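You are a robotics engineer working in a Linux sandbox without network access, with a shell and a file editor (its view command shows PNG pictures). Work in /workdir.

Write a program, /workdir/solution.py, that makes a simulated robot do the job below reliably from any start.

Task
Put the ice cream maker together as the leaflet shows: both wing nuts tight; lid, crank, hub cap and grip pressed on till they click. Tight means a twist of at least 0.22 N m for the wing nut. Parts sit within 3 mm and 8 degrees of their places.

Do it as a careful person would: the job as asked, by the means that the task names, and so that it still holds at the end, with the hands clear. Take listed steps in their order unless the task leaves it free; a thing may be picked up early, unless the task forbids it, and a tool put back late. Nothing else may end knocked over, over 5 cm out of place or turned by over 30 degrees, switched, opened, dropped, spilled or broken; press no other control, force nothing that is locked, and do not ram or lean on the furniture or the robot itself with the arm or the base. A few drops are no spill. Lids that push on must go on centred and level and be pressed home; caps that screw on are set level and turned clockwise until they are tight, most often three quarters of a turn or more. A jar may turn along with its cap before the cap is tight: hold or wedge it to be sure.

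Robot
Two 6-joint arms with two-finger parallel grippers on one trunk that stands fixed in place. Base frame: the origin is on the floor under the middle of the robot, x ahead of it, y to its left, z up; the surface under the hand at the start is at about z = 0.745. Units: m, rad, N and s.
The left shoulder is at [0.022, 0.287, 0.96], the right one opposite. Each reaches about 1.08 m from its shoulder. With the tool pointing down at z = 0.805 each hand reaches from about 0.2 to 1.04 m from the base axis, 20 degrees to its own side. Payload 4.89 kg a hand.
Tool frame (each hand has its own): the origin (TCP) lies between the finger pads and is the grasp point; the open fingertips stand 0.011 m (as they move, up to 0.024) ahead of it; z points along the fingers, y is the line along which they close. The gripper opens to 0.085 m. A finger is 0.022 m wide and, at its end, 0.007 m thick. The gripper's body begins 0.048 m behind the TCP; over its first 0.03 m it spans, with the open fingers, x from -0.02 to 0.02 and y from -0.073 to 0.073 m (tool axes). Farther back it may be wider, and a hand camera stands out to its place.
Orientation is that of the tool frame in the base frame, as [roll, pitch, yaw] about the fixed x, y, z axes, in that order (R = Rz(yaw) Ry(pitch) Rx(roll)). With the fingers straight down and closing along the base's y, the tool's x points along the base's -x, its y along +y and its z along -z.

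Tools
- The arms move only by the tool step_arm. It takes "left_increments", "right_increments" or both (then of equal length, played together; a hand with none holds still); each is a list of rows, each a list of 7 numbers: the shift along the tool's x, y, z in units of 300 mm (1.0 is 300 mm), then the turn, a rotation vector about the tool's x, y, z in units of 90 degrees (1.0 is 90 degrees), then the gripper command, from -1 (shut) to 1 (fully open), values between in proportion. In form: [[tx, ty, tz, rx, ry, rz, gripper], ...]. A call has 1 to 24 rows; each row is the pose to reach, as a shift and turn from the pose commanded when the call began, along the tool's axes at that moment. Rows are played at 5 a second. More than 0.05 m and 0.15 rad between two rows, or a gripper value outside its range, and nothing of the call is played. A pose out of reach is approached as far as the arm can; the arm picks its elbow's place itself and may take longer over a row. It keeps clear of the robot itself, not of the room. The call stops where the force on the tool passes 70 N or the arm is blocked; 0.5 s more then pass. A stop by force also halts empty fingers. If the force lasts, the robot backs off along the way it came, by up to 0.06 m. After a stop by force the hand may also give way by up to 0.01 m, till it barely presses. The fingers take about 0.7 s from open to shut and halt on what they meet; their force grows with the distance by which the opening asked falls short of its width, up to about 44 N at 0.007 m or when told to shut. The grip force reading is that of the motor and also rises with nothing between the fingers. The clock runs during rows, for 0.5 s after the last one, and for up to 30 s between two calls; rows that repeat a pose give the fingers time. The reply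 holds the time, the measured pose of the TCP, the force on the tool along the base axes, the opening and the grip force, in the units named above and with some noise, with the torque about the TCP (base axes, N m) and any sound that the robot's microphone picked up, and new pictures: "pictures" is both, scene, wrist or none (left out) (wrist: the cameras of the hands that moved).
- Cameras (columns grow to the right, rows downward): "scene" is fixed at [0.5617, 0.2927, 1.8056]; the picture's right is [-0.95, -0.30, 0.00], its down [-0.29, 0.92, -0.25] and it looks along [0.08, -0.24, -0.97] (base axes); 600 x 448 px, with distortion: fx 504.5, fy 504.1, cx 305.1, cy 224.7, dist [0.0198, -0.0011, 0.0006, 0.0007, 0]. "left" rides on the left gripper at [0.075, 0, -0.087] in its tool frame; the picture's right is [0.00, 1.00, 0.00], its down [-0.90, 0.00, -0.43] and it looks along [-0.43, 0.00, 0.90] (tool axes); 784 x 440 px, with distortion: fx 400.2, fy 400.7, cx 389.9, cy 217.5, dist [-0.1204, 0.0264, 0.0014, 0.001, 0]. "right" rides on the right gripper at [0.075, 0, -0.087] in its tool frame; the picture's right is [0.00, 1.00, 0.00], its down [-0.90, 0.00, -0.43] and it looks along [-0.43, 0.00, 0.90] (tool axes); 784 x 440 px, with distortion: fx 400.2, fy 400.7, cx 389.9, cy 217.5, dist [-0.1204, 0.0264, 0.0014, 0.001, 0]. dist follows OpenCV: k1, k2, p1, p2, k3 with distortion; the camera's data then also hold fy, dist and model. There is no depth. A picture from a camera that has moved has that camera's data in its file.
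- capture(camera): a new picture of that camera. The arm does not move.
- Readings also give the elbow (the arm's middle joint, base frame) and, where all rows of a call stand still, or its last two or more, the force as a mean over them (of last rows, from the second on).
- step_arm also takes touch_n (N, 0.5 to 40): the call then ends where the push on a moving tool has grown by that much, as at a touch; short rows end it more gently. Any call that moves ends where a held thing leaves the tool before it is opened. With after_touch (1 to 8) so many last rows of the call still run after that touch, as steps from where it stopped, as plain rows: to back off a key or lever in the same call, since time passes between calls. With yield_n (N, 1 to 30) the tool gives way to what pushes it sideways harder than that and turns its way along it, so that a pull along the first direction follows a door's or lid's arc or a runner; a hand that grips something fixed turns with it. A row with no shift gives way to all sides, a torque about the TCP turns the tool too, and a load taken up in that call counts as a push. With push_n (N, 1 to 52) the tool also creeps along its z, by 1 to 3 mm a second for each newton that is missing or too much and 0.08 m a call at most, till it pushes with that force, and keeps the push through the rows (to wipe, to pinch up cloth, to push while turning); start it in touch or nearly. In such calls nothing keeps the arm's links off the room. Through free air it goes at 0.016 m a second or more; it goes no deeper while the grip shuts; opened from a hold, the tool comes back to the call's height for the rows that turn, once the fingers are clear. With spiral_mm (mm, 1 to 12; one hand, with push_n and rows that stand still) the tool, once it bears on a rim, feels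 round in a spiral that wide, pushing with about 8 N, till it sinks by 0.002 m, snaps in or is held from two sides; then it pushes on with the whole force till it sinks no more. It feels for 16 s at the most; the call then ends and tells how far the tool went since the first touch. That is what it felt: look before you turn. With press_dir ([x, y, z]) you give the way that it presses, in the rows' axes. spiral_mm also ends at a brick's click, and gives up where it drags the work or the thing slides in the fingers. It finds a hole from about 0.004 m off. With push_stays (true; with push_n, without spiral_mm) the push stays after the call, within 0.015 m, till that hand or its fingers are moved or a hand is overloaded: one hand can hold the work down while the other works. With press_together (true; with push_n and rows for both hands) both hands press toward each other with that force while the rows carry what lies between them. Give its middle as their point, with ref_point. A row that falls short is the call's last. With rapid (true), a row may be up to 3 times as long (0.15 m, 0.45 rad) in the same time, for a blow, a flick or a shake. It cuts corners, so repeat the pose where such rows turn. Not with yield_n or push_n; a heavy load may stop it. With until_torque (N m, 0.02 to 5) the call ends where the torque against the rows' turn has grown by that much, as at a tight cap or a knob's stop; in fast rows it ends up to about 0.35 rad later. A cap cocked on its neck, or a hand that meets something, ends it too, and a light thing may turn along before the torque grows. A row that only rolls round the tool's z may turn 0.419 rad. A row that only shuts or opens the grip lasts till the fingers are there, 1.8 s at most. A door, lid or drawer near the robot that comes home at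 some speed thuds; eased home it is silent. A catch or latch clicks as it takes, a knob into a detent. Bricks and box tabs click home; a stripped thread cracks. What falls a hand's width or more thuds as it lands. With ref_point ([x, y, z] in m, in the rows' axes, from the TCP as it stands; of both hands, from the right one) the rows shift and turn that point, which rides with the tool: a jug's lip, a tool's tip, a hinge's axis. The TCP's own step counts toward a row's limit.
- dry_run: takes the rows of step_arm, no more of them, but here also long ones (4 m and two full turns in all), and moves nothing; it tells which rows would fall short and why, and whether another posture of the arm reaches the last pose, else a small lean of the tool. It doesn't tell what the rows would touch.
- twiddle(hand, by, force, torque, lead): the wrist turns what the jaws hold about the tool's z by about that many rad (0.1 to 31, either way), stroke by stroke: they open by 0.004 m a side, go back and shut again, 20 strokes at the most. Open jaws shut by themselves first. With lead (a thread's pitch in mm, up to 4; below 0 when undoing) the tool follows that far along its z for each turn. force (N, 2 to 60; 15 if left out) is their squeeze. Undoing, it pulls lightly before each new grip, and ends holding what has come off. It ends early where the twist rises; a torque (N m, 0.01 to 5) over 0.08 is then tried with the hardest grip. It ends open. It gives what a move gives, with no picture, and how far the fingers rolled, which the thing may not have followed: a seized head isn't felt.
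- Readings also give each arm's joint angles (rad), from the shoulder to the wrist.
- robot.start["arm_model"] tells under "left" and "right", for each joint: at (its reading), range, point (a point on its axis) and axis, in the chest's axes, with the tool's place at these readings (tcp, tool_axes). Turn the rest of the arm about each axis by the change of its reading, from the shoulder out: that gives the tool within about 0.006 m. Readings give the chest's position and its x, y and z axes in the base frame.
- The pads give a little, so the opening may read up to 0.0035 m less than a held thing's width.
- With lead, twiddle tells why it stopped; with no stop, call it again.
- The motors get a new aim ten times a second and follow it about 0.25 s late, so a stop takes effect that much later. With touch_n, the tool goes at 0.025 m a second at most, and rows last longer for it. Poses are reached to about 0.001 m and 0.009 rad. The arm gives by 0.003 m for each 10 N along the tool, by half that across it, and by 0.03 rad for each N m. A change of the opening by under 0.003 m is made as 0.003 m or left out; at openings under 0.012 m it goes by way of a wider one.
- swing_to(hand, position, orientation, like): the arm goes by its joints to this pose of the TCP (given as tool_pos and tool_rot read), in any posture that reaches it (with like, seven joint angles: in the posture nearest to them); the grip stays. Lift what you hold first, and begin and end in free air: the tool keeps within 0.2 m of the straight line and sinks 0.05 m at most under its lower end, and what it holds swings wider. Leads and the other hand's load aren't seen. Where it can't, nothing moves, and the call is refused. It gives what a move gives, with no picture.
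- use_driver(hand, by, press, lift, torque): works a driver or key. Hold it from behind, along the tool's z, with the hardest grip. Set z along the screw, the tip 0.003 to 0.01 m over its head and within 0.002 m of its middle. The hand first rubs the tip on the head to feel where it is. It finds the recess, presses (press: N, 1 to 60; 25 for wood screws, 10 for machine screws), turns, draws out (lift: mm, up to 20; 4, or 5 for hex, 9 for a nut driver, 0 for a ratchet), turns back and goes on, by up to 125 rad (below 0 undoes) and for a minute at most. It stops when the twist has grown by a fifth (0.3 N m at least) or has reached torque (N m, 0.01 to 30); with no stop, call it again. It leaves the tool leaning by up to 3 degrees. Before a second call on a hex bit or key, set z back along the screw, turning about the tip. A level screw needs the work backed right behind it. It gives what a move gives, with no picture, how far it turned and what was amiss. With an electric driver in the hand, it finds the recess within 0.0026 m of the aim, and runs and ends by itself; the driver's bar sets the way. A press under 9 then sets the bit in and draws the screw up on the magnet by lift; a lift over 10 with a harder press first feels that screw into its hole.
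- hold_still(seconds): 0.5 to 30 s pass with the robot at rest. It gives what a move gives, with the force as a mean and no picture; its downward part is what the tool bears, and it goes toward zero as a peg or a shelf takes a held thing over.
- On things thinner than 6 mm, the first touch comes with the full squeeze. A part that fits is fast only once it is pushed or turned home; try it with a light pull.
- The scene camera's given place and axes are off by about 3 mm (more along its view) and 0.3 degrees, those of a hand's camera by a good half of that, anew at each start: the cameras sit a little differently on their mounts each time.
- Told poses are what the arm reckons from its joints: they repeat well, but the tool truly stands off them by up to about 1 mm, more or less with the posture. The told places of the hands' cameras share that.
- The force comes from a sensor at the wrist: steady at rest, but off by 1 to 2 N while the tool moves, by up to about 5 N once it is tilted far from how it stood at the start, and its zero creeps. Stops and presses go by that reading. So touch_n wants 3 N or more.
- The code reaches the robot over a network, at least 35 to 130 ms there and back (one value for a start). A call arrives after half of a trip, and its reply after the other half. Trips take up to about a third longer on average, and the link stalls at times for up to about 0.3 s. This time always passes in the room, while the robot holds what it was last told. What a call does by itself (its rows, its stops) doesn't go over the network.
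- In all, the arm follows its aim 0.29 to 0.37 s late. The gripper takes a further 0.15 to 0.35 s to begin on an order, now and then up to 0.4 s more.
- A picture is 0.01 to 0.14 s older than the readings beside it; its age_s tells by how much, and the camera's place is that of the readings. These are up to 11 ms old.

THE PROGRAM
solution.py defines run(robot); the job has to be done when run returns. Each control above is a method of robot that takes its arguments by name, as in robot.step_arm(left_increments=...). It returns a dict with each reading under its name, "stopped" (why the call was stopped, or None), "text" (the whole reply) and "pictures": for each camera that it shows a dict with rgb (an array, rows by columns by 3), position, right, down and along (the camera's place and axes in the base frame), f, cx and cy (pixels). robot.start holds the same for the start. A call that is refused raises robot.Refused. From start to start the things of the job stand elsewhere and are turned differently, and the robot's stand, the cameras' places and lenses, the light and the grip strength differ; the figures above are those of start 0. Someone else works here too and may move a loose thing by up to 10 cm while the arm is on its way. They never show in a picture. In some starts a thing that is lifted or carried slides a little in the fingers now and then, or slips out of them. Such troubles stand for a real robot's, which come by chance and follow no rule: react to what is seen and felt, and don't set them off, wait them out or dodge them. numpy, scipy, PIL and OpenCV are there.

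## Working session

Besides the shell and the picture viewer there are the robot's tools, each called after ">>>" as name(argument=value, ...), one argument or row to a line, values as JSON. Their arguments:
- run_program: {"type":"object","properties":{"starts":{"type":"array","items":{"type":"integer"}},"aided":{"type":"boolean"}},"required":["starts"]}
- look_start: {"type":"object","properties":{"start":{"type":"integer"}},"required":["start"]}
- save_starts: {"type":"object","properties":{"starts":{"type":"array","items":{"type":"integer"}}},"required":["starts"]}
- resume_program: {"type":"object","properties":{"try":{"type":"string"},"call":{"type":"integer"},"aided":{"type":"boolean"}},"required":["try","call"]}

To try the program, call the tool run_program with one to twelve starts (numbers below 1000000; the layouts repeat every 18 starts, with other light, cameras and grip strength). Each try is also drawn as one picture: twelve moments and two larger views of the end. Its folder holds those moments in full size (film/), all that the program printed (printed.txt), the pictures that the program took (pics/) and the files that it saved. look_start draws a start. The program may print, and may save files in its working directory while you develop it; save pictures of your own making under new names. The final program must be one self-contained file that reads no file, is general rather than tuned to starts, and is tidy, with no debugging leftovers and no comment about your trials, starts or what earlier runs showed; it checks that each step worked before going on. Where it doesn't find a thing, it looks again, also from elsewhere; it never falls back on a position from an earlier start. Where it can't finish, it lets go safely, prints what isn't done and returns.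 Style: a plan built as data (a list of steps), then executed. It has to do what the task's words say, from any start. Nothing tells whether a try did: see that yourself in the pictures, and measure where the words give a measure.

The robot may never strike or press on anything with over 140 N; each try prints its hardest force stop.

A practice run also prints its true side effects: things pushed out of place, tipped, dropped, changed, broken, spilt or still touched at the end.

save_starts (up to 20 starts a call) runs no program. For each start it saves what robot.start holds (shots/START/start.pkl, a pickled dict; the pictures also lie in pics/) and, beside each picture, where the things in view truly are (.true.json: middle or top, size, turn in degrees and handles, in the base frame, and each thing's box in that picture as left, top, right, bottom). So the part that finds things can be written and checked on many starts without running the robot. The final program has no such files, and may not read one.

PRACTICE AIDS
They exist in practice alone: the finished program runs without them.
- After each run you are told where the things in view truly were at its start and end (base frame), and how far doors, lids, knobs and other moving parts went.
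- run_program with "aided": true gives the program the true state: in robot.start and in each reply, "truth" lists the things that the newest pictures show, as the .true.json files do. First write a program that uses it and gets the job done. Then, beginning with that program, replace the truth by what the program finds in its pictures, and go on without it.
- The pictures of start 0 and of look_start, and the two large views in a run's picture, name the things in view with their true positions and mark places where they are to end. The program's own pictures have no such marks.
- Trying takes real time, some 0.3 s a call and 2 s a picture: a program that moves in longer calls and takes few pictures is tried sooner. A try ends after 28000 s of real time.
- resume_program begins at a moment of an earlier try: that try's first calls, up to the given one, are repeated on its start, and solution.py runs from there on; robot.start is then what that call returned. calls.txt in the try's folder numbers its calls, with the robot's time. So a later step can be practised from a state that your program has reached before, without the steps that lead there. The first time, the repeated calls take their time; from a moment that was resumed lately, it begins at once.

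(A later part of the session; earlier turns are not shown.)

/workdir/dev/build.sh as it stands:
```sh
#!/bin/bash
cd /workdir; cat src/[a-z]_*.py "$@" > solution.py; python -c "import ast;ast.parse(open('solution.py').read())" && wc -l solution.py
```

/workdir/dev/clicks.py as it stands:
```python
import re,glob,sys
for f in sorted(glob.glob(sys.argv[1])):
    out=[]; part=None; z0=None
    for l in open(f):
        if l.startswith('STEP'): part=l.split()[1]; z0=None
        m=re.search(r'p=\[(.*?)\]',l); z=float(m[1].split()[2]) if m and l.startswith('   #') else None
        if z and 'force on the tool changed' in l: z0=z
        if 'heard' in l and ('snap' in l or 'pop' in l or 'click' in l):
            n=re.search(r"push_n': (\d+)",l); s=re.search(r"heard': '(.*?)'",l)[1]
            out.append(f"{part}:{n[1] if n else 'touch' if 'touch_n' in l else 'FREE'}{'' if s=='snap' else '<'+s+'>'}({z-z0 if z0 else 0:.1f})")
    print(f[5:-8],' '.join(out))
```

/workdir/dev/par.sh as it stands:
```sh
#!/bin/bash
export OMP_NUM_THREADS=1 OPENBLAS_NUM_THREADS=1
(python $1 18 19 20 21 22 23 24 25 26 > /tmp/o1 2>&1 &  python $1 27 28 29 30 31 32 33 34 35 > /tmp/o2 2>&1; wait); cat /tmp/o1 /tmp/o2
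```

```bash
cd /workdir; (SEED=0 nohup dev/par.sh dev/p7.py > /tmp/p7.txt 2>&1 &) ; sleep 240; cat /tmp/o1 /tmp/o2 | grep -E '!!|Error|Trace' ; cat /tmp/o1 /tmp/o2 | wc -l; cat dev/tail.py
```

```text
180


# ================= development logging
import pickle, traceback, time
np.set_printoptions(precision=1, suppress=True, linewidth=200)
_log=open('log.txt','w'); _print=print
def log(*a): _log.write(' '.join(map(str,a))+'\n'); _log.flush()
def print(*a): log(f'PRINT #{_spy.n}',*a)
_TN={'tub':'ice cream maker tub','can':'cream can','dasher':'dasher','bridge':'freezer bridge','bushing':'shaft bushing','lid':'cream can lid','first wing nut':'wing nut','second wing nut':'wing nut','crank':'freezer crank','hub cap':'hub cap','grip':'crank grip'}
_all={}
class Spy:
    def __init__(s,r): s.r=r; s.start=r.start; s.Refused=r.Refused; s.truth=[]; s.n=0; s.t=0; s.pics=[]
    def __getattr__(s,name):
        def call(**k):
            s.n+=1; r=getattr(s.r,name)(**k)
            if name=='capture':
                if r.get('truth'):
                    s.truth=r['truth']
                    for q in s.truth: _all[q['name'],tuple(np.round(q['centre'][:2],2)) if q['name']=='wing nut' else 0]=q
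                return r
            s.t=r['time_s']; h=k.get('hand') or ('left' if 'left_increments' in k else 'right')
            opts={a:b for a,b in k.items() if 'increments' not in a and a!='press_dir'}
            extra={a[:28]:str(b)[:90] for a,b in r.items() if not a.startswith(('left_','right_','chest','stopped')) and a not in('text','pictures','time_s','truth') and 'joints allow' not in a}
            rows=k.get(h+'_increments',[])
            if opts or extra or r['stopped'] or len(rows)==1 or r[h+'_ft_force'][2]>20:
                log(f"   #{s.n} t={s.t} {h[0]} n={len(rows)} p={np.array(r[h+'_tool_pos'])*1000} F={r[h+'_ft_force']} Mz={r[h+'_ft_torque'][2]} w={r[h+'_gripper_width']*1000:.1f}",opts or '',(r['stopped'] or '')[14:70].split(': ')[-1],extra or '')
            return r
        return call
def _err(name,shape,at):
    ts=[t for t in _spy.truth if t['name']==_TN.get(name)]
    if at is None: return 'none'
    c=carry(at,shape.middle[None])[0]; out=f"c={c*1000} yaw={heading(at[:3,0]):.0f} tilt={tilt(at):.1f}"
    if ts:
        t=min(ts,key=lambda t:norm(c-t['centre'])); out+=f" ERR={(c-t['centre'])*1000} true yaw={t['yaw']} tilt={t['tilt']}"
    return out
def _fit(f): return f"share={f.share:.2f} {np.array(f.shares)*100} seen={np.array(f.seen)*100}" if f else 'nofit'
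def _wrap(cls,name,after=None,before=None):
    f=getattr(cls,name)
    def g(self,*a,**k):
        pre=before(self,*a,**k) if before else None
        r=f(self,*a,**k)
        if after: after(self,r,pre,*a,**k)
        return r
    setattr(cls,name,g)
def _sv(j):
    out=[]
    for t in j.room.things:
        ts=[q for q in _all.values() if q['name']==_TN.get(t.name)]
        if t.fitted is None and t.name in _TN: out.append(t.name.split()[-1]+':'+('NONE' if t.pose is None else '?' if not ts else f"{min(norm(t.middle-q['centre']) for q in ts)*1000:.0f}"))
    return ' '.join(out)+f" tub={j.tub.middle*1000} yaw={heading(j.tub.pose[:3,0]):.0f} true={[q['yaw'] for q in _all.values() if 'tub' in q['name']]} boards={[(j.named[k].middle[:2]*100).round().tolist() for k in ('right board','left board') if j.named[k].pose is not None]}"
_wrap(Job,'survey',lambda j,r,p:log(f'survey #{_spy.n} t={_spy.t}',_sv(j)))
_wrap(Room,'polish',lambda j,r,p,t,at,v:log(f' polish #{_spy.n}',t.name,_fit(r),_err(t.name,t.shape,r.pose)))
_wrap(Job,'sight',lambda j,r,p,st,v:log(f' sight #{_spy.n}',st.host,_fit(r),'moved',(j.seat(st)[:3,3]-p[:3,3])*1000,_err(st.host,j.named[st.host].shape,j.named[st.host].pose)),lambda j,st,v:j.seat(st))
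_wrap(Job,'fit_tub',lambda j,r,p,v,*a:a or log(f' tub #{_spy.n}',_fit(r),'moved',(r.pose-j.tub.pose)[:3,3]*1000,f"{heading(r.pose[:3,0])-heading(j.tub.pose[:3,0]):.2f}"))
def _g(j,r,p,h,hold,v):
    got=inv(v.eye@inv(h.lens.eye))@r.pose; pin=np.array([hold.pinch.at])*MM
    log(f' gauge #{_spy.n}',_fit(r),'shift',(carry(got,pin)-carry(p,pin))[0]*1000,'turn',np.degrees(rotvec(got@inv(p))),'SLID' if h.held_at is not p else '',_err(h.load.name,h.load.shape,h.tool@h.held_at))
_wrap(Job,'gauge',_g,lambda j,h,*a,**k:h.held_at)
_wrap(Job,'take',lambda j,r,p,h,t,hold:log(f' took #{_spy.n}',_fit(r),f'w={h.width*1000:.1f}'),lambda j,h,t,hold:log(f' take #{_spy.n}',h.side,t.name,hold.pinch.at,f'open={hold.opening*1000:.0f} cost={hold.cost:.1f} lean {180-tilt(t.pose@inv(hold.at)):.0f}->{180-tilt(hold.goal@inv(hold.at)):.0f} tilt {tilt(t.pose):.0f}->{tilt(hold.goal):.0f}',hold.goal[:3,3]*1000))
_wrap(Job,'drag',lambda j,r,p,t:log(f' dragged #{_spy.n}',t.name,t.middle*1000),lambda j,t:log(f' drag #{_spy.n}',t.name,t.middle*1000))
_wrap(Job,'fit',None,lambda j,st:log(f'STEP {st.part} t={_spy.t} #{_spy.n}'))
_wrap(Job,'pass_ledge',lambda j,r,p,h,g,st,l:log(f' ledge #{_spy.n} {l} calls={_spy.n-p} off={(r-g)[:2,3]*1000} h={j.height(h,st):.1f}'),lambda *a:_spy.n)
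_wrap(Job,'drop',lambda j,r,p,h,g,st,l:r or log(f' catch #{_spy.n} h={j.height(h,st):.1f} aim={(g-j.seat(st))[:2,3]*1000} foot={(h.tool@h.held_at-j.seat(st))[:2,3]*1000} F={h.force}'))
_wrap(Job,'dip',lambda j,r,p,h,g,st,l:log(f' dip #{_spy.n} {r} h={j.height(h,st):.1f} aim={(g-j.seat(st))[:2,3]*1000} foot={(h.tool@h.held_at-j.seat(st))[:2,3]*1000} F={h.force}'))
_fit0=Job.fit
def _fit1(j,st):
    try: return _fit0(j,st)
    except Trouble: raise
    except Exception: log('Error',traceback.format_exc()); raise
Job.fit=_fit1
_wrap(Job,'feel_top',lambda j,r,p,h,*a:log(f' felt #{_spy.n}',(h.held_at-p)[:3,3]*1000),lambda j,h,*a:h.held_at)
_wrap(Job,'insert',lambda j,r,p,h,g,st:log(f' inserted #{_spy.n} h={j.height(h,st):.1f}'))
for _n in ('lay','click','screw'): _wrap(Job,_n,lambda j,r,p,h,st:log(f' finished #{_spy.n} h={(j.named[st.part].pose-j.seat(st))[2,3]*1000:.1f} clicks={h.clicks}'))
_wrap(Job,'stroke',lambda j,r,p,h,**k:log(f' stroke #{_spy.n} p={(h.tool@h.held_at)[:3,3]*1000} M={h.resistance:.2f} F={h.force} w={h.width*1000:.1f} {r}'))
_tw=[]
_wrap(Hand,'twist',lambda h,r,p,d,*a,**k:_tw.append(round(float(h.resistance),2)) if d==3 else None)
_wrap(Job,'tighten',lambda j,r,p,h:log(f' tighten #{_spy.n} {_tw} {r}'),lambda *a:_tw.clear())
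_wrap(Job,'examine',lambda j,r,p,st,v:log(f' examine #{_spy.n}',_fit(r),'off',(r.pose[:3,3]-j.seat(st)[:3,3])*1000,_err(st.part,j.named[st.part].shape,r.pose)))
_views=[]
def _seen(h,v,p): _views.append(dict(n=_spy.n,side=h.side,eye=v.eye,tool=h.tool,width=h.width,tuning=v.tuning,lens=h.lens.eye,load=h.load and h.load.name,held=h.held_at,truth=_spy.truth,poses={t.name:t.pose for t in h.room.things},top=h.room.top))
_wrap(Hand,'look',_seen)
_run=run
def run(robot):
    global _spy
    _spy=Spy(robot); t0=time.time()
    try: _run(_spy)
    except Exception: log(traceback.format_exc()); _print(traceback.format_exc()[-400:])
    finally: log('END t',_spy.t,'real',round(time.time()-t0),'cpu',round(time.process_time()),'MB',__import__('resource').getrusage(0).ru_maxrss//1024); pickle.dump(_views,open('views.pkl','wb'))
```

```bash
cd /workdir; sleep 5; pgrep -f p7.py; dev/build.sh dev/tail.py
```

```text
2248 solution.py
```

>>> run_program(
  starts=[135,155,157,151,152,158,147],
  aided=true,
)

```text
start 135: the program ran to its end; ended at 2063 s after 1120 calls; force stops 0; side effects: none; picture: runs/029_start135/film.png
truly, at the start (base frame, m): ice cream maker tub middle [0.74, 0.133, 0.826], turned 169.0 degrees; cream can middle [0.794, 0.467, 0.807], turned 33.0 degrees; dasher middle [1.042, 0.348, 0.764], turned -91.0 degrees; freezer bridge middle [0.926, -0.024, 0.756], turned 91.0 degrees; shaft bushing middle [0.753, 0.343, 0.765], turned 1.0 degrees; cream can lid middle [0.651, 0.496, 0.767], turned -166.0 degrees; wing nut middle [0.722, -0.009, 0.765], turned 3.0 degrees; wing nut middle [0.753, -0.129, 0.765], turned -93.0 degrees; freezer crank middle [0.632, -0.067, 0.763], turned -31.0 degrees; hub cap middle [0.745,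 -0.22, 0.764], turned 44.0 degrees; crank grip middle [0.854, -0.302, 0.758], turned -83.0 degrees; second ice cream maker parts board middle [0.77, -0.14, 0.759], turned -90.0 degrees; first ice cream maker parts board middle [0.769, 0.409, 0.756], turned -87.0 degrees
truly, at the end (base frame, m): ice cream maker tub middle [0.738, 0.133, 0.826], turned 168.0 degrees; cream can middle [0.739, 0.134, 0.813], turned 8.0 degrees; freezer bridge middle [0.738, 0.134, 0.891], turned 168.0 degrees; shaft bushing middle [0.739, 0.134, 0.895], turned -20.0 degrees; cream can lid middle [0.74, 0.134, 0.871], turned 146.0 degrees; wing nut middle [0.83, 0.114, 0.907], turned 155.0 degrees; wing nut middle [0.646, 0.152, 0.907], turned -158.0 degrees; freezer crank middle [0.708, 0.14, 0.929], turned 169.0 degrees; hub cap middle [0.739, 0.134, 0.937], turned 56.0 degrees; crank grip middle [0.674, 0.146, 0.953], turned -13.0 degrees; first ice cream maker parts board middle [0.769, 0.409, 0.756], turned -87.0 degrees

start 155: the program ran to its end; ended at 1305 s after 645 calls; force stops 0; side effects: none; picture: runs/029_start155/film.png
truly, at the start (base frame, m): ice cream maker tub middle [0.768, 0.031, 0.826], turned -98.0 degrees; cream can middle [0.898, 0.399, 0.807], turned -53.0 degrees; dasher middle [0.907, 0.266, 0.841], turned -144.0 degrees; freezer bridge middle [0.928, -0.219, 0.757], turned -84.0 degrees; shaft bushing middle [0.656, 0.223, 0.755], turned -113.0 degrees; cream can lid middle [0.715, 0.439, 0.767], turned -126.0 degrees; wing nut middle [0.784, -0.259, 0.765], turned -131.0 degrees; wing nut middle [0.754, -0.211, 0.765], turned -178.0 degrees; freezer crank middle [0.625, -0.116, 0.763], turned -97.0 degrees;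 hub cap middle [0.626, -0.387, 0.754], turned -147.0 degrees; crank grip middle [0.695, -0.353, 0.768], turned -5.0 degrees; second ice cream maker parts board middle [0.77, -0.24, 0.759], turned -90.0 degrees
truly, at the end (base frame, m): ice cream maker tub middle [0.768, 0.032, 0.826], turned -99.0 degrees; cream can middle [0.768, 0.032, 0.813], turned -81.0 degrees; dasher middle [0.769, 0.032, 0.851], turned -98.0 degrees; freezer bridge middle [0.768, 0.032, 0.891], turned 81.0 degrees; shaft bushing middle [0.768, 0.032, 0.895], turned -135.0 degrees; cream can lid middle [0.768, 0.032, 0.87], turned -160.0 degrees; wing nut middle [0.782, 0.125, 0.907], turned -21.0 degrees; wing nut middle [0.753, -0.061, 0.907], turned -171.0 degrees; freezer crank middle [0.765, 0.001, 0.929], turned -97.0 degrees; hub cap middle [0.769, 0.032, 0.937], turned -155.0 degrees; crank grip middle [0.76, -0.033, 0.953], turned -131.0 degrees
truly, parts that move: brown carton right bottom flap turns from 90 (shut) to 0 (open) degrees: -0 at the start, -0 to -0 on the way, -0 at the end; brown carton back bottom flap turns from 90 (shut) to 0 (open) degrees: 0 at the start, 0 to 0 on the way, 0 at the end

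start 157: the program ran to its end; ended at 1479 s after 761 calls; force stops 0; side effects: none; picture: runs/029_start157/film.png
truly, at the start (base frame, m): ice cream maker tub middle [0.712, -0.012, 0.826], turned 175.0 degrees; cream can middle [0.714, 0.382, 0.807], turned 92.0 degrees; dasher middle [0.765, 0.162, 0.841], turned -178.0 degrees; freezer bridge middle [0.886, -0.302, 0.751], turned -90.0 degrees; shaft bushing middle [0.846, 0.23, 0.755], turned 144.0 degrees; cream can lid middle [0.581, 0.338, 0.767], turned -120.0 degrees; wing nut middle [0.65, -0.145, 0.759], turned -113.0 degrees; wing nut middle [0.561, -0.213, 0.754], turned -128.0 degrees; freezer crank middle [0.64, -0.238, 0.777], turned -90.0 degrees; hub cap middle [0.774, -0.4, 0.764], turned 102.0 degrees; crank grip middle [0.716, -0.338, 0.768], turned 107.0 degrees; first ice cream maker parts board middle [0.691, 0.278, 0.756], turned -84.0 degrees; second ice cream maker parts board middle [0.72, -0.29, 0.759], turned -90.0 degrees
truly, at the end (base frame, m): ice cream maker tub middle [0.713, -0.014, 0.826], turned 170.0 degrees; cream can middle [0.713, -0.015, 0.813], turned 55.0 degrees; freezer bridge middle [0.712, -0.015, 0.891], turned -10.0 degrees; shaft bushing middle [0.712, -0.016, 0.895], turned 124.0 degrees; cream can lid middle [0.713, -0.015, 0.87], turned -148.0 degrees; wing nut middle [0.806, -0.031, 0.907], turned 7.0 degrees; wing nut middle [0.621, 0.002, 0.907], turned -178.0 degrees; freezer crank middle [0.681, -0.01, 0.929], turned 170.0 degrees; hub cap middle [0.712, -0.016, 0.937], turned 135.0 degrees; crank grip middle [0.647, -0.004, 0.953], turned 122.0 degrees
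truly, parts that move: brown carton back bottom flap turns from 90 (shut) to 0 (open) degrees: 0 at the start, 0 to 0 on the way, 0 at the end

start 151: the program ran to its end; ended at 1758 s after 924 calls; force stops 0; side effects: none; picture: runs/029_start151/film.png
truly, at the start (base frame, m): ice cream maker tub middle [0.72, -0.004, 0.826], turned 6.0 degrees; cream can middle [0.821, 0.309, 0.807], turned 70.0 degrees; dasher middle [0.735, 0.208, 0.841], turned -6.0 degrees; freezer bridge middle [0.837, -0.278, 0.769], turned -85.0 degrees; shaft bushing middle [0.622, 0.102, 0.755], turned 100.0 degrees; cream can lid middle [0.629, 0.294, 0.767], turned 45.0 degrees; wing nut middle [0.664, -0.185, 0.765], turned -24.0 degrees; wing nut middle [0.584, -0.272, 0.759], turned 24.0 degrees; freezer crank middle [0.574, -0.162, 0.757], turned -94.0 degrees; hub cap middle [0.778, -0.399, 0.764], turned -142.0 degrees; crank grip middle [0.724, -0.448, 0.758], turned 24.0 degrees; second ice cream maker parts board middle [0.738, -0.287, 0.759], turned -85.0 degrees; first ice cream maker parts board middle [0.704, 0.276, 0.756], turned -96.0 degrees
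truly, at the end (base frame, m): ice cream maker tub middle [0.719, -0.005, 0.826], turned 5.0 degrees; cream can middle [0.719, -0.004, 0.813], turned 39.0 degrees; freezer bridge middle [0.719, -0.004, 0.891], turned 5.0 degrees; shaft bushing middle [0.719, -0.003, 0.895], turned 125.0 degrees; cream can lid middle [0.719, -0.004, 0.87], turned 12.0 degrees; wing nut middle [0.813, 0.003, 0.907], turned 169.0 degrees; wing nut middle [0.625, -0.012, 0.907], turned 2.0 degrees; freezer crank middle [0.751, 0.0, 0.929], turned 5.0 degrees; hub cap middle [0.719, -0.003, 0.937], turned -119.0 degrees; crank grip middle [0.785, 0.003, 0.953], turned -59.0 degrees
truly, parts that move: brown carton right bottom flap turns from 90 (shut) to 0 (open) degrees: -0 at the start, -0 to -0 on the way, -0 at the end; brown carton back bottom flap turns from 90 (shut) to 0 (open) degrees: 0 at the start, 0 to 0 on the way, 0 at the end

start 152: the program ran to its end; ended at 1606 s after 872 calls; force stops 0; side effects: none; picture: runs/029_start152/film.png
truly, at the start (base frame, m): ice cream maker tub middle [0.733, 0.045, 0.826], turned -88.0 degrees; cream can middle [0.75, 0.45, 0.807], turned -81.0 degrees; dasher middle [0.838, 0.276, 0.841], turned 90.0 degrees; freezer bridge middle [0.86, -0.18, 0.764], turned -53.0 degrees; shaft bushing middle [0.63, 0.279, 0.765], turned 3.0 degrees; cream can lid middle [0.594, 0.399, 0.767], turned -22.0 degrees; wing nut middle [0.636, -0.256, 0.765], turned 123.0 degrees; wing nut middle [0.699, -0.239, 0.765], turned 154.0 degrees; freezer crank middle [0.58, -0.156, 0.763], turned -25.0 degrees; hub cap middle [0.548, -0.326, 0.754], turned -93.0 degrees; crank grip middle [0.718, -0.425, 0.758],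 turned 53.0 degrees; second ice cream maker parts board middle [0.72, -0.24, 0.759], turned -90.0 degrees; first ice cream maker parts board middle [0.731, 0.374, 0.756], turned -77.0 degrees
truly, at the end (base frame, m): ice cream maker tub middle [0.731, 0.048, 0.826], turned -89.0 degrees; cream can middle [0.732, 0.048, 0.813], turned -112.0 degrees; freezer bridge middle [0.732, 0.048, 0.891], turned 104.0 degrees; shaft bushing middle [0.732, 0.047, 0.896], turned 12.0 degrees; cream can lid middle [0.732, 0.048, 0.87], turned -51.0 degrees; wing nut middle [0.729, 0.142, 0.907], turned -173.0 degrees; wing nut middle [0.734, -0.046, 0.907], turned 171.0 degrees; freezer crank middle [0.733, 0.016, 0.929], turned -88.0 degrees; hub cap middle [0.732, 0.048, 0.937], turned 180.0 degrees; crank grip middle [0.734, -0.018, 0.953], turned 46.0 degrees; first ice cream maker parts board middle [0.731, 0.374, 0.756], turned -77.0 degrees

start 158: the program ran to its end; ended at 1276 s after 652 calls; force stops 0; side effects: none; picture: runs/029_start158/film.png
truly, at the start (base frame, m): ice cream maker tub middle [0.649, -0.015, 0.826], turned -92.0 degrees; cream can middle [0.675, 0.349, 0.807], turned -88.0 degrees; dasher middle [0.742, 0.187, 0.841], turned -49.0 degrees; freezer bridge middle [0.815, -0.227, 0.765], turned -111.0 degrees; shaft bushing middle [0.546, 0.209, 0.765], turned 25.0 degrees; cream can lid middle [0.566, 0.386, 0.767], turned 166.0 degrees; wing nut middle [0.629, -0.241, 0.765], turned -21.0 degrees; wing nut middle [0.509, -0.16, 0.753], turned 78.0 degrees; freezer crank middle [0.529, -0.284, 0.762], turned 41.0 degrees; hub cap middle [0.638, -0.411, 0.764], turned 112.0 degrees; crank grip middle [0.643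, -0.328, 0.768], turned 32.0 degrees; second ice cream maker parts board middle [0.673, -0.301, 0.759], turned -93.0 degrees; first ice cream maker parts board middle [0.678, 0.297, 0.756], turned -93.0 degrees
truly, at the end (base frame, m): ice cream maker tub middle [0.649, -0.016, 0.826], turned -92.0 degrees; cream can middle [0.649, -0.016, 0.813], turned -129.0 degrees; dasher middle [0.649, -0.016, 0.851], turned -92.0 degrees; freezer bridge middle [0.649, -0.016, 0.891], turned -92.0 degrees; shaft bushing middle [0.649, -0.017, 0.895], turned -3.0 degrees; cream can lid middle [0.649, -0.016, 0.87], turned 126.0 degrees; wing nut middle [0.646, -0.109, 0.907], turned -2.0 degrees; wing nut middle [0.652, 0.078, 0.907], turned 15.0 degrees; freezer crank middle [0.649, -0.048, 0.929], turned -91.0 degrees; hub cap middle [0.649, -0.016, 0.937], turned 150.0 degrees; crank grip middle [0.648, -0.082, 0.953], turned 43.0 degrees; second ice cream maker parts board middle [0.673, -0.301, 0.759], turned -93.0 degrees; first ice cream maker parts board middle [0.678, 0.297, 0.756], turned -93.0 degrees
truly, parts that move: brown carton right bottom flap turns from 90 (shut) to 0 (open) degrees: -0 at the start, -0 to -0 on the way, -0 at the end; brown carton back bottom flap turns from 90 (shut) to 0 (open) degrees: 0 at the start, 0 to 0 on the way, 0 at the end; brown carton back wall turns from 90 (shut) to 0 (open) degrees: 178 at the start, 178 to 178 on the way, 178 at the end

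start 147: the program ran to its end; ended at 1251 s after 630 calls; force stops 0; side effects: none; picture: runs/029_start147/film.png
truly, at the start (base frame, m): ice cream maker tub middle [0.69, -0.05, 0.826], turned -90.0 degrees; cream can middle [0.687, 0.374, 0.805], turned -8.0 degrees; dasher middle [0.803, 0.122, 0.841], turned -126.0 degrees; freezer bridge middle [0.776, -0.331, 0.767], turned -107.0 degrees; shaft bushing middle [0.555, 0.104, 0.765], turned -29.0 degrees; cream can lid middle [0.578, 0.317, 0.767], turned 97.0 degrees; wing nut middle [0.557, -0.323, 0.765], turned -175.0 degrees; wing nut middle [0.603, -0.353, 0.765], turned -84.0 degrees; freezer crank middle [0.555, -0.211, 0.764], turned -96.0 degrees; hub cap middle [0.653, -0.47, 0.764], turned -77.0 degrees; crank grip middle [0.555, -0.382, 0.768], turned 169.0 degrees; second ice cream maker parts board middle [0.644, -0.338, 0.759], turned -92.0 degrees; first ice cream maker parts board middle [0.665, 0.22, 0.756], turned -89.0 degrees
truly, at the end (base frame, m): ice cream maker tub middle [0.69, -0.05, 0.826], turned -89.0 degrees; cream can middle [0.69, -0.049, 0.813], turned -53.0 degrees; dasher middle [0.69, -0.05, 0.851], turned -86.0 degrees; freezer bridge middle [0.69, -0.05, 0.891], turned -89.0 degrees; shaft bushing middle [0.69, -0.05, 0.895], turned -43.0 degrees; cream can lid middle [0.69, -0.049, 0.87], turned 82.0 degrees; wing nut middle [0.689, 0.044, 0.907], turned -164.0 degrees; wing nut middle [0.691, -0.144, 0.907], turned 4.0 degrees; freezer crank middle [0.691, -0.082, 0.929], turned -89.0 degrees; hub cap middle [0.69, -0.05, 0.937], turned -48.0 degrees; crank grip middle [0.692, -0.116, 0.953], turned -114.0 degrees; second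 ice cream maker parts board middle [0.644, -0.338, 0.759], turned -92.0 degrees
```

```bash
cd /workdir; for s in 135 155 157 151 152 158 147; do echo "== $s"; grep -E "PRINT|END|Error" runs/029_start$s/log.txt | cut -c1-200; done; python dev/clicks.py 'runs/029_start*/log.txt'
```

```text
== 135
PRINT #522 second wing nut: the fingers met something on their way to the second wing nut
PRINT #544 second wing nut: the fingers met something on their way to the second wing nut
PRINT #600 second wing nut: the fingers met something on their way to the second wing nut
PRINT #623 second wing nut: the fingers met something on their way to the second wing nut
PRINT #678 second wing nut: the fingers met something on their way to the second wing nut
PRINT #701 second wing nut: the fingers met something on their way to the second wing nut
PRINT #737 second wing nut: the fingers met something on their way to the second wing nut
PRINT #760 second wing nut: the fingers met something on their way to the second wing nut
PRINT #1120 The ice cream maker is put together.
END t 2063.5 real 2597 cpu 194 MB 504
== 155
PRINT #645 The ice cream maker is put together.
END t 1304.8 real 1824 cpu 112 MB 498
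== 157
PRINT #162 bridge: the fingers didn't close on the bridge as they should
PRINT #186 bridge: the fingers didn't close on the bridge as they should
PRINT #761 The ice cream maker is put together.
END t 1478.5 real 2036 cpu 154 MB 508
== 151
PRINT #257 bushing: the bushing slipped out of the fingers
PRINT #510 second wing nut: the second wing nut slipped out of the fingers
PRINT #806 grip: the grip slipped out of the fingers
PRINT #924 The ice cream maker is put together.
END t 1758.0 real 2292 cpu 180 MB 1114
== 152
PRINT #232 bushing: the bushing isn't in its place
PRINT #331 bushing: the bushing isn't in its place
PRINT #720 hub cap: the hub cap has moved
PRINT #872 The ice cream maker is put together.
END t 1606.3 real 2390 cpu 127 MB 651
== 158
PRINT #652 The ice cream maker is put together.
END t 1275.8 real 1871 cpu 104 MB 508
== 147
PRINT #630 The ice cream maker is put together.
END t 1250.8 real 1809 cpu 102 MB 514
029_start135 lid:FREE(-1.8) crank:22(-1.3) hub:25(-1.6) grip:12(-1.5)
029_start147 lid:25(-1.3) crank:36(-1.4) hub:25(-1.2) grip:12(-1.6)
029_start151 lid:22(-1.3) crank:22(-1.3) hub:25(-1.3) grip:22(-3.1)
029_start152 lid:22(-1.4) crank:52(-1.3) hub:36(-1.7) grip:22(-2.8)
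029_start155 lid:22(-1.5) crank:36(-1.2) hub:25(-1.3) grip:22(-2.4)
029_start157 lid:22(-1.3) crank:22(-1.4) hub:25(-1.3) grip:12(-1.3)
029_start158 lid:22(-1.1) crank:36(-1.4) hub:25(-1.7) grip:22(-2.0)
```

View /workdir/runs/029_start152/film.png

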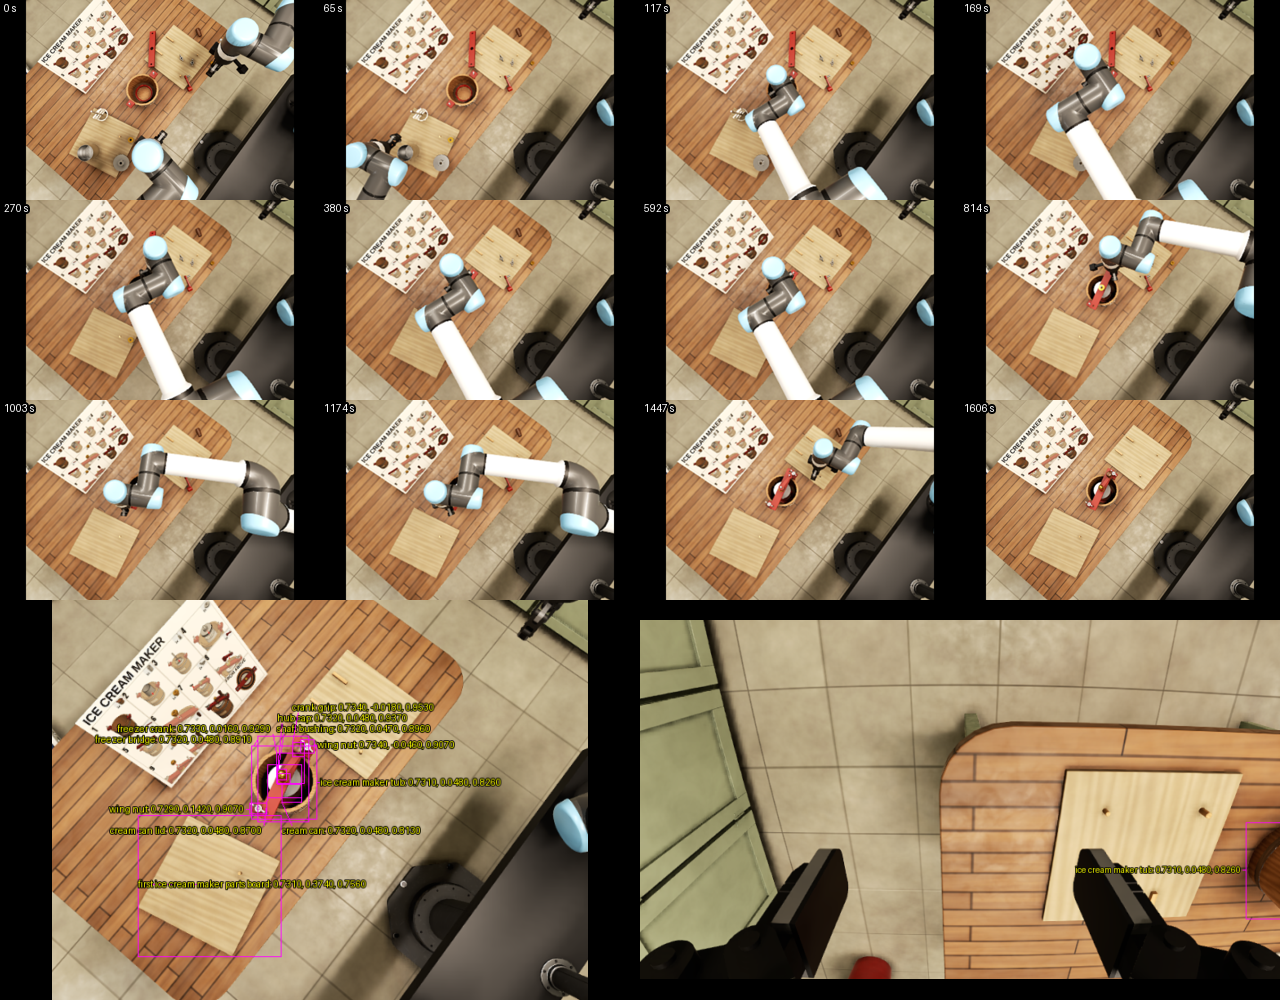

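```bash
cd /workdir; awk '/^STEP bridge/,/^STEP first/' runs/029_start152/log.txt | grep -v "^   #" | cut -c1-230
```

```text
STEP bridge t=269.5 #143
 polish #150 bridge share=0.76 [80.7 73.9 72.3] seen=[ 99.6  87.4 100. ] c=[ 859.4 -180.1  763.9] yaw=127 tilt=17.9 ERR=[-0.6 -0.1 -0.1] true yaw=-53.0 tilt=18
 tub #156 share=0.55 [53.6 57.5 52.5] seen=[85.2 83.4 85. ] moved [ 0.3 -0.6  0.1] 0.24
 sight #156 tub share=0.56 [62.  55.3 51.5] seen=[100. 100. 100.] moved [-0.  -0.1 -0. ] c=[732.9  44.4 825.9] yaw=-88 tilt=0.0 ERR=[-0.1 -0.6 -0.1] true yaw=-88.0 tilt=0
 take #156 right bridge (0, 0, 12) open=58 cost=1.1 lean 20->15 tilt 18->0 [732.6  45.  884.2]
 took #163 share=0.84 [84.] seen=[71.] w=34.0
 gauge #167 share=0.71 [71.] seen=[60.5] shift [0.3 0.1 1. ] turn [ 0.  -0.3  0.1]  c=[732.2  44.  956.6] yaw=-88 tilt=0.2 ERR=[-0.8  0.  -0.4] true yaw=91.0 tilt=0
 tub #167 share=0.54 [54.5] seen=[27.9] moved [ 0.3 -0.  -0.2] -0.00
 ledge #171 23 calls=2 off=[-0.1  0.1] h=17.2
 inserted #173 h=0.2
 finished #176 h=0.2 clicks=0
 tub #180 share=0.56 [59.1 53.4] seen=[63.  69.4] moved [ 0.1  0.4 -0.7] -0.06
 sight #180 tub share=0.54 [58.1 51. ] seen=[35.2 40.1] moved [-0.1  0.   0. ] c=[732.8  44.8 825.2] yaw=-88 tilt=0.0 ERR=[-0.2 -0.2 -0.8] true yaw=-88.0 tilt=0
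 examine #180 share=0.69 [66.  72.9] seen=[92.2 92.1] off [ 0.2 -1.1 -0.3] c=[733.1  43.7 889.4] yaw=-88 tilt=0.5 ERR=[ 0.1 -0.3 -1.6] true yaw=92.0 tilt=0
STEP bushing t=331.9 #180
 polish #187 bushing share=0.66 [75.1 50.4 71.8] seen=[100. 100. 100.] c=[628.7 278.6 765.4] yaw=9 tilt=0.0 ERR=[-1.3 -0.4  0.4] true yaw=3.0 tilt=0
 tub #193 share=0.50 [47.  50.  52.8] seen=[52.9 32.8 63.1] moved [-0.3  0.2  0.6] -0.39
 sight #193 dasher share=0.52 [61.5 40.9 53.7] seen=[76.2 83.2 81.1] moved [0.1 0.  0. ] c=[733.3  46.1 850.3] yaw=-89 tilt=0.0 ERR=[-0.7  0.1 -0.7] true yaw=92.0 tilt=0
 take #193 left bushing (0, 0, 16.5) open=54 cost=0.0 lean 0->0 tilt 0->0 [733.4  45.8 883.7]
 took #199 share=0.83 [83.3] seen=[100.] w=29.2
 gauge #203 share=0.75 [74.8] seen=[87.9] shift [-0.  -0.   0.2] turn [-0.  0. -0.]  c=[732.3  46.1 961.1] yaw=-133 tilt=0.2 ERR=[-0.7  0.1  0.1] true yaw=-3.0 tilt=0
 tub #203 share=0.58 [57.7] seen=[55.5] moved [ 0.1 -0.5 -0.5] 0.22
 ledge #209 52 calls=4 off=[-0.3  0.2] h=45.8
 ledge #213 12 calls=4 off=[ 0.4 -0.4] h=7.7
 inserted #215 h=7.7
 finished #222 h=-1.5 clicks=0
 tub #226 share=0.48 [51.2 44.9] seen=[61.2 52.5] moved [-0.2 -0.2  0.2] 0.01
 sight #226 dasher share=0.48 [43.  52.8] seen=[46.9 43.4] moved [ 1.2 -1.4  0. ] c=[734.3  44.4 850.5] yaw=-89 tilt=0.0 ERR=[-0.7 -0.6 -0.5] true yaw=89.0 tilt=0
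 examine #226 share=0.64 [68.4 58.1] seen=[82.  75.2] off [-0.6 -0.3  3.4] c=[733.9  44.  898.4] yaw=-130 tilt=1.0 ERR=[-1.1 -0.   0.4] true yaw=1.0 tilt=1
 tub #232 share=0.50 [47.6 53.7 50. ] seen=[59.2 27.5 51. ] moved [ 0.5  0.4 -0.8] 0.37
 sight #232 dasher share=0.59 [60.3 57.2 58.9] seen=[65.  75.5 64.3] moved [-0.1  0.1  0. ] c=[734.7  44.9 849.7] yaw=-89 tilt=0.0 ERR=[-0.3 -0.1 -1.3] true yaw=89.0 tilt=0
 examine #232 share=0.68 [61.4 77.1 66.4] seen=[76.1 80.1 82. ] off [-0.3 -0.6  2.8] c=[734.4  44.3 897. ] yaw=-133 tilt=0.1 ERR=[-0.6  0.3 -1. ] true yaw=1.0 tilt=1
PRINT #232 bushing: the bushing isn't in its place
STEP bushing t=431.2 #234
 tub #238 share=0.45 [46.7 43.8] seen=[62.1 50.8] moved [-0.7 -0.7  1.3] -0.37
 sight #238 dasher share=0.59 [60.9 57.1] seen=[60.8 60.1] moved [ 0.1 -0.   0. ] c=[734.1  44.3 851. ] yaw=-89 tilt=0.0 ERR=[-0.9 -0.7 -0. ] true yaw=89.0 tilt=0
 examine #238 share=0.67 [70.  63.7] seen=[81.  76.6] off [-0.6 -0.2  3.7] c=[733.6  43.9 899.2] yaw=-131 tilt=0.9 ERR=[-1.4 -0.1  1.2] true yaw=1.0 tilt=1
 tub #244 share=0.48 [47.1 42.8 50.6] seen=[59.2 27.5 50. ] moved [ 0.7  0.5 -1.3] 0.33
 sight #244 dasher share=0.52 [60.8 45.  51.4] seen=[60.1 76.8 60.8] moved [-0.1  0.1  0. ] c=[734.7  44.8 849.7] yaw=-89 tilt=0.0 ERR=[-0.3 -0.2 -1.3] true yaw=89.0 tilt=0
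 examine #244 share=0.62 [53.1 68.8 63.6] seen=[76.3 79.9 82. ] off [ 0.  -0.8  3. ] c=[734.6  44.  897.1] yaw=-135 tilt=1.0 ERR=[-0.4  0.  -0.9] true yaw=1.0 tilt=1
 take #244 left bushing (0, 0, 16.5) open=54 cost=0.0 lean 1->0 tilt 1->0 [734.7  44.8 883.7]
 took #250 share=0.66 [66.1] seen=[79.3] w=29.2
 gauge #253 share=0.73 [72.6] seen=[87.6] shift [-0.  -0.  -0.1] turn [-0.  0. -0.]  c=[735.4  44.4 960. ] yaw=-13 tilt=0.2 ERR=[ 0.4 -0.6 -1. ] true yaw=5.0 tilt=2
 tub #253 share=0.48 [48.3] seen=[54.5] moved [-0.3 -0.4 -0. ] -0.00
 ledge #258 52 calls=3 off=[-0.2 -0.1] h=45.8
 catch #262 h=26.2 aim=[-1.6 -0.8] foot=[-0.7 -0.4] F=[-0.4  0.3  2. ]
 catch #268 h=26.0 aim=[-0.1 -0.8] foot=[-0.1 -0.2] F=[-0.4  0.8  0.2]
 catch #274 h=25.8 aim=[-1.6  0.7] foot=[-1.6  0.7] F=[ 0.   0.3 -0.2]
 catch #280 h=25.9 aim=[-3.1 -0.8] foot=[-2.7 -1.1] F=[ 0.1  0.8 -0.2]
 catch #286 h=26.0 aim=[-1.6 -2.3] foot=[-2.2 -2. ] F=[-0.1  1.3  0.1]
 catch #292 h=22.8 aim=[ 1.6 -0.8] foot=[ 1.4 -0.9] F=[-0.4  1.5 -0.8]
 catch #298 h=15.4 aim=[0.4 1.7] foot=[0.5 1.3] F=[0.2 0.6 0.1]
 catch #306 h=12.4 aim=[-2.3  2.3] foot=[-2.4  3. ] F=[ 3.2 -4.   0.7]
 ledge #312 12 calls=54 off=[-2.9  0.7] h=7.1
 inserted #314 h=3.3
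 finished #321 h=1.1 clicks=0
 tub #325 share=0.49 [51. 47.] seen=[60.4 50.4] moved [-0.6  0.5  0.5] 0.07
 sight #325 dasher share=0.51 [50.1 52.2] seen=[56.6 44.4] moved [-2.4  0.1  0. ] c=[731.7  45.3 850.2] yaw=-89 tilt=0.0 ERR=[-0.3  0.3 -0.8] true yaw=93.0 tilt=0
 examine #325 share=0.62 [65.3 59.1] seen=[81.9 79. ] off [-0.8 -0.4  3. ] c=[731.   45.  897.7] yaw=-10 tilt=0.6 ERR=[-1.  -0.  -0.3] true yaw=3.0 tilt=1
 tub #331 share=0.52 [52.7 46.2 53.6] seen=[54.1 30.  50.6] moved [ 0.1  0.1 -0.1] 0.14
 sight #331 dasher share=0.59 [70.  53.4 55.7] seen=[60.8 74.8 62.9] moved [-0.1 -0.1  0. ] c=[731.8  45.4 850.1] yaw=-88 tilt=0.0 ERR=[-0.2  0.4 -0.9] true yaw=93.0 tilt=0
 examine #331 share=0.70 [66.  82.1 62.6] seen=[76.8 80.7 80.4] off [-0.5 -0.7  2.7] c=[731.2  44.8 897.3] yaw=-16 tilt=0.8 ERR=[-0.8 -0.2 -0.7] true yaw=3.0 tilt=1
PRINT #331 bushing: the bushing isn't in its place
STEP bushing t=609.8 #333
 tub #337 share=0.47 [47.3 46.5] seen=[61.1 51.7] moved [-0.3 -0.4  0.5] -0.16
 sight #337 dasher share=0.56 [55.5 56.5] seen=[60.1 60.1] moved [0.  0.1 0. ] c=[731.5  45.1 850.6] yaw=-89 tilt=0.0 ERR=[-0.5  0.1 -0.4] true yaw=93.0 tilt=0
 examine #337 share=0.71 [74.  67.8] seen=[83.8 77.7] off [-0.7 -0.2  3.5] c=[730.7  44.8 898.7] yaw=-16 tilt=0.4 ERR=[-1.3 -0.2  0.7] true yaw=3.0 tilt=1
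 tub #343 share=0.49 [47.1 53.6 48.8] seen=[54.1 30.  51.7] moved [ 0.5  0.1 -0.9] 0.20
 sight #343 dasher share=0.54 [48.7 61.5 51. ] seen=[60.1 75.5 61.5] moved [0.  0.1 0. ] c=[732.   45.4 849.8] yaw=-88 tilt=0.0 ERR=[ 0.   0.4 -1.2] true yaw=93.0 tilt=0
 examine #343 share=0.67 [62.6 85.4 51.9] seen=[73.6 81.8 81. ] off [-0.2 -0.6  2.7] c=[731.5  44.8 896.9] yaw=-14 tilt=1.7 ERR=[-0.5 -0.2 -1.1] true yaw=3.0 tilt=1
 take #343 left bushing (0, 0, 16.5) open=54 cost=0.0 lean 2->0 tilt 2->0 [732.   45.4 883.8]
 took #349 share=0.66 [65.7] seen=[81.6] w=30.1
 gauge #352 share=0.66 [66.4] seen=[97.8] shift [ 0.  -0.   0.2] turn [0. 0. 0.]  c=[731.6  45.3 959.7] yaw=2 tilt=0.4 ERR=[-0.4  0.3 -1.3] true yaw=14.0 tilt=1
 tub #352 share=0.49 [49.4] seen=[55.3] moved [-0.4 -0.3 -0.3] 0.02
 ledge #356 52 calls=2 off=[0.4 0.1] h=46.3
 catch #360 h=26.0 aim=[ 0.8 -1.1] foot=[ 0.5 -0.7] F=[0.1 0.1 0.6]
 catch #366 h=20.3 aim=[ 2.3 -1.1] foot=[ 2.7 -1.1] F=[ 0.6  0.5 -1.5]
 ledge #372 12 calls=16 off=[0.1 0.9] h=7.0
 inserted #373 h=3.4
 finished #380 h=1.2 clicks=0
 tub #384 share=0.39 [40.8 38. ] seen=[61.5 53.1] moved [-0.6 -0.3  1. ] -0.21
 sight #384 dasher share=0.49 [45.5 51.7] seen=[43.4 42. ] moved [ 1.7 -0.8  0. ] c=[733.1  44.3 850.8] yaw=-89 tilt=0.0 ERR=[-0.9 -0.7 -0.2] true yaw=93.0 tilt=0
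 examine #384 share=0.66 [66.3 65.8] seen=[79.6 80. ] off [-1.1  0.2  2.7] c=[732.6  44.3 898. ] yaw=-0 tilt=3.4 ERR=[-1.4 -0.7  1. ] true yaw=13.0 tilt=3
 tub #390 share=0.49 [46.4 50.2 50.4] seen=[59.  27.9 50.6] moved [ 0.6  0.5 -0.8] 0.29
 sight #390 dasher share=0.65 [70.1 66.  58.5] seen=[62.2 75.5 61.5] moved [-0.  -0.1  0. ] c=[733.7  44.7 850. ] yaw=-88 tilt=0.0 ERR=[-0.3 -0.3 -1. ] true yaw=93.0 tilt=0
 examine #390 share=0.73 [62.4 76.2 79.6] seen=[84.8 78.3 81. ] off [-0.9  0.   1.9] c=[733.5  44.6 896.5] yaw=-1 tilt=3.4 ERR=[-0.5 -0.4 -0.5] true yaw=13.0 tilt=3
STEP first wing nut t=710.9 #390
```

```bash
cd /workdir; grep -E "^   #(20[4-9]|21[0-9]|22[0-2]|24[5-9]|25[0-9]|26[0-2]) " runs/029_start152/log.txt | cut -c1-200; echo; for f in runs/02[4589]_start*/log.txt; do echo -n "$f: "; awk '/^STEP bushing/,/^STEP first/' $f | grep -E "inserted|finished|examine" | sed -E 's/share=.* off/off/; s/c=.*ERR/ERR/; s/true.*//; s/clicks=0//; s/#[0-9]+//' | tr -s ' ' | tr '\n' ';' | cut -c1-170; echo; done
```

```text
   #206 t=375.8 l n=2 p=[733.3  46.7 976.5] F=[0.0, 0.1, -0.4] Mz=0.0 w=29.2 {'touch_n': 4}  
   #209 t=379.9 l n=7 p=[732.8  46.2 967.4] F=[-0.2, 0.5, -0.5] Mz=0.03 w=29.2 {'touch_n': 4}  
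   #210 t=382.2 l n=8 p=[732.9  43.7 936.4] F=[0.0, 0.5, -0.7] Mz=0.02 w=29.2 {'touch_n': 4}  
   #211 t=384.1 l n=7 p=[732.6  43.9 932.3] F=[-0.1, 0.9, 1.0] Mz=0.02 w=29.2 {'touch_n': 4} the force on the tool changed by as much 
   #212 t=386.0 l n=6 p=[732.4  43.9 932.1] F=[-1.2, 1.0, 7.2] Mz=0.01 w=29.2 {'push_n': 7}  
   #213 t=391.4 l n=24 p=[732.8  43.7 929.3] F=[0.2, 0.9, 2.7] Mz=0.0 w=29.2 {'push_n': 4}  
   #214 t=392.6 l n=2 p=[732.8  43.7 929.3] F=[0.6, 0.5, 0.4] Mz=0.0 w=29.2 {'touch_n': 4} the force on the tool changed by as much 
   #215 t=393.8 l n=16 p=[732.8  43.7 929.3] F=[0.3, 0.2, 0.2] Mz=0.01 w=29.2 {'touch_n': 4} the force on the tool changed by as much 
   #216 t=399.3 l n=24 p=[732.8  43.7 929.2] F=[-0.8, 1.0, 5.5] Mz=-0.01 w=29.2 {'push_n': 6}  
   #217 t=404.8 l n=24 p=[732.7  43.7 927.5] F=[-2.5, 1.9, 13.1] Mz=-0.01 w=29.2 {'push_n': 14}  
   #218 t=410.2 l n=24 p=[733.9  43.5 920.1] F=[-0.4, 1.7, 23.4] Mz=-0.04 w=28.8 {'push_n': 25}  
   #219 t=411.9 l n=1 p=[734.   43.5 920.1] F=[0.2, 0.4, 0.1] Mz=0.03 w=40.9   
   #222 t=416.1 l n=1 p=[733.8  43.8 955.5] F=[-0.1, 0.4, -0.3] Mz=0.0 w=85.1   
   #245 t=446.0 l n=1 p=[794.7 -21.8 987.5] F=[0.2, 0.5, -0.3] Mz=0.01 w=54.4   
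   #248 t=451.6 l n=10 p=[733.9  44.3 931.5] F=[-0.3, 0.5, -0.1] Mz=0.02 w=54.4 {'touch_n': 5}  
   #249 t=453.1 l n=4 p=[733.9  44.3 923.2] F=[0.0, 0.5, -0.3] Mz=0.01 w=54.4 {'touch_n': 5}  
   #250 t=455.3 l n=1 p=[733.9  44.3 923.5] F=[-0.1, 0.3, -0.2] Mz=0.04 w=29.2   
   #256 t=462.4 l n=2 p=[734.9  45.6 975.8] F=[0.0, 0.3, -2.8] Mz=0.03 w=29.2 {'touch_n': 4}  
   #258 t=465.5 l n=7 p=[734.2  44.8 966.1] F=[0.1, 0.1, -2.8] Mz=0.02 w=29.2 {'touch_n': 4}  
   #259 t=467.4 l n=8 p=[734.1  43.9 946.7] F=[-0.3, 0.7, -2.0] Mz=0.02 w=29.2 {'touch_n': 4} the force on the tool changed by as much 
   #260 t=468.7 l n=14 p=[732.8  44.1 946.5] F=[-0.2, 0.5, -2.4] Mz=0.02 w=29.2 {'touch_n': 4} the force on the tool changed by as much 
   #261 t=470.5 l n=6 p=[732.9  44.1 946.5] F=[-1.4, 1.1, 5.1] Mz=0.03 w=29.2 {'push_n': 7}  
   #262 t=476.0 l n=24 p=[733.7  44.1 946.5] F=[-0.4, 0.3, 2.0] Mz=0.02 w=29.2 {'push_n': 4}  

runs/024_start107/log.txt:  inserted h=7.0; finished h=-0.7 sounds=; examine off [ 0.5 -0.3 0.1] ERR=[ 0. -0.3 -1. ] ;

runs/024_start108/log.txt:  inserted h=0.4; finished h=0.4 sounds=; examine off [-0.3 -0.1 0.3] ERR=[-0.1 0.1 0.3] ;

runs/024_start109/log.txt:  inserted h=6.4; finished h=-1.5 sounds=; examine off [ 0.5 -0.4 0.1] ERR=[-1. 1.1 -0.7] ;

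runs/024_start111/log.txt:  inserted h=0.3; finished h=0.3 sounds=; examine off [ 0.5 -0.4 0.3] ERR=[0.3 0.9 0.1] ;

runs/024_start113/log.txt:  inserted h=0.4; finished h=0.4 sounds=; examine off [ 0.4 -0.1 0.2] ERR=[-0.5 0.1 0. ] ;

runs/024_start118/log.txt:  inserted h=0.6; finished h=0.6 sounds=; examine off [0. 0. 0.] ERR=[-0.2 -0.3 0.2] ;

runs/024_start122/log.txt:  inserted h=7.0; finished h=-1.4 sounds=; examine off [ 0.6 -0.6 0.6] ERR=[0.2 1. 0.2] ;

runs/025_start120/log.txt:  inserted h=0.6; finished h=0.6 sounds=; examine off [-0.2 0.2 0.2] ERR=[-0.2 -0. 0.6] ;

runs/025_start123/log.txt:  inserted h=0.8; finished h=0.8 sounds=; examine off [-0.9 0. 0.3] ERR=[-0.5 0.7 0. ] ;

runs/025_start124/log.txt:  inserted h=0.2; finished h=0.2 sounds=; examine off [-0.1 0.2 0.3] ERR=[0.6 0. 1.3] ;

runs/025_start125/log.txt:  inserted h=6.7; finished h=-0.8 sounds=; examine off [ 0.2 -0.3 2.5] ERR=[ 0.7 0.4 -0.3] ;

runs/025_start127/log.txt:  inserted h=6.9; finished h=-1.0 sounds=; examine off [ 0.5 -0.3 -0. ] ERR=[0.5 1. 0. ] ;

runs/025_start133/log.txt:  inserted h=0.1; finished h=0.1 sounds=; examine off [-0.8 0.1 0.3] ERR=[-0.9 0.2 0.8] ;

runs/025_start134/log.txt:  inserted h=6.7; finished h=-0.5 sounds=; examine off [-0.1 0.4 2.1] ERR=[-0.3 -0.8 -0.8] ;

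runs/028_start128/log.txt:  inserted h=0.1; finished h=0.1 ; examine off [-0.5 0.4 0.1] ERR=[-0.3 1.4 0.6] ;

runs/028_start129/log.txt:  inserted h=0.4; finished h=0.4 ; examine off [-0.1 -0.5 0.8] ERR=[-0.2 -0.9 1.4] ;

runs/028_start130/log.txt:  inserted h=0.2; finished h=0.2 ; examine off [-0. -0.8 0.3] ERR=[-0.8 0.5 0.3] ;

runs/028_start132/log.txt:  inserted h=6.4; finished h=-1.4 ; examine off [ 0.1 -0.2 1.7] ERR=[0.6 0.5 0. ] ;

runs/028_start135/log.txt: 
runs/028_start137/log.txt:  inserted h=0.3; finished h=0.3 ; examine off [-0.8 0. 0.3] ERR=[-1.3 -0.1 0.3] ;

runs/028_start139/log.txt:  inserted h=1.2; finished h=1.2 ; examine off [-0.2 -0.3 0.3] ERR=[-0.3 -0.6 0.4] ;

runs/029_start135/log.txt:  inserted h=6.8; finished h=-0.3 ; examine off [ 0.1 -0.1 0.6] ERR=[-0.4 0.4 0.5] ;

runs/029_start147/log.txt:  inserted h=0.4; finished h=0.4 ; examine off [0.3 0.1 0.5] ERR=[-0.4 0.2 0.9] ;

runs/029_start151/log.txt:  inserted h=0.7; finished h=0.7 ; examine off [-0.1 0.5 0.2] ERR=[-1.1 -1. -0.3] ;

runs/029_start152/log.txt:  inserted h=7.7; finished h=-1.5 ; examine off [-0.6 -0.3 3.4] ERR=[-1.1 -0. 0.4] ; examine off [-0.3 -0.6 2.8] ERR=[-0.6 0.3 -1. ] ; examine off [-0.6 -0.2 3.7] ERR=[-1.

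runs/029_start155/log.txt:  inserted h=0.1; finished h=0.1 ; examine off [-0.5 0.3 0.5] ERR=[-0.6 0.1 0.9] ;

runs/029_start157/log.txt:  inserted h=0.1; finished h=0.1 ; examine off [0.4 0.1 0.1] ERR=[-0.7 -0.6 1.1] ;

runs/029_start158/log.txt:  inserted h=7.1; finished h=-0.9 ; examine off [ 0.4 -0.8 0.3] ERR=[-0. -0.7 0.3] ;
```

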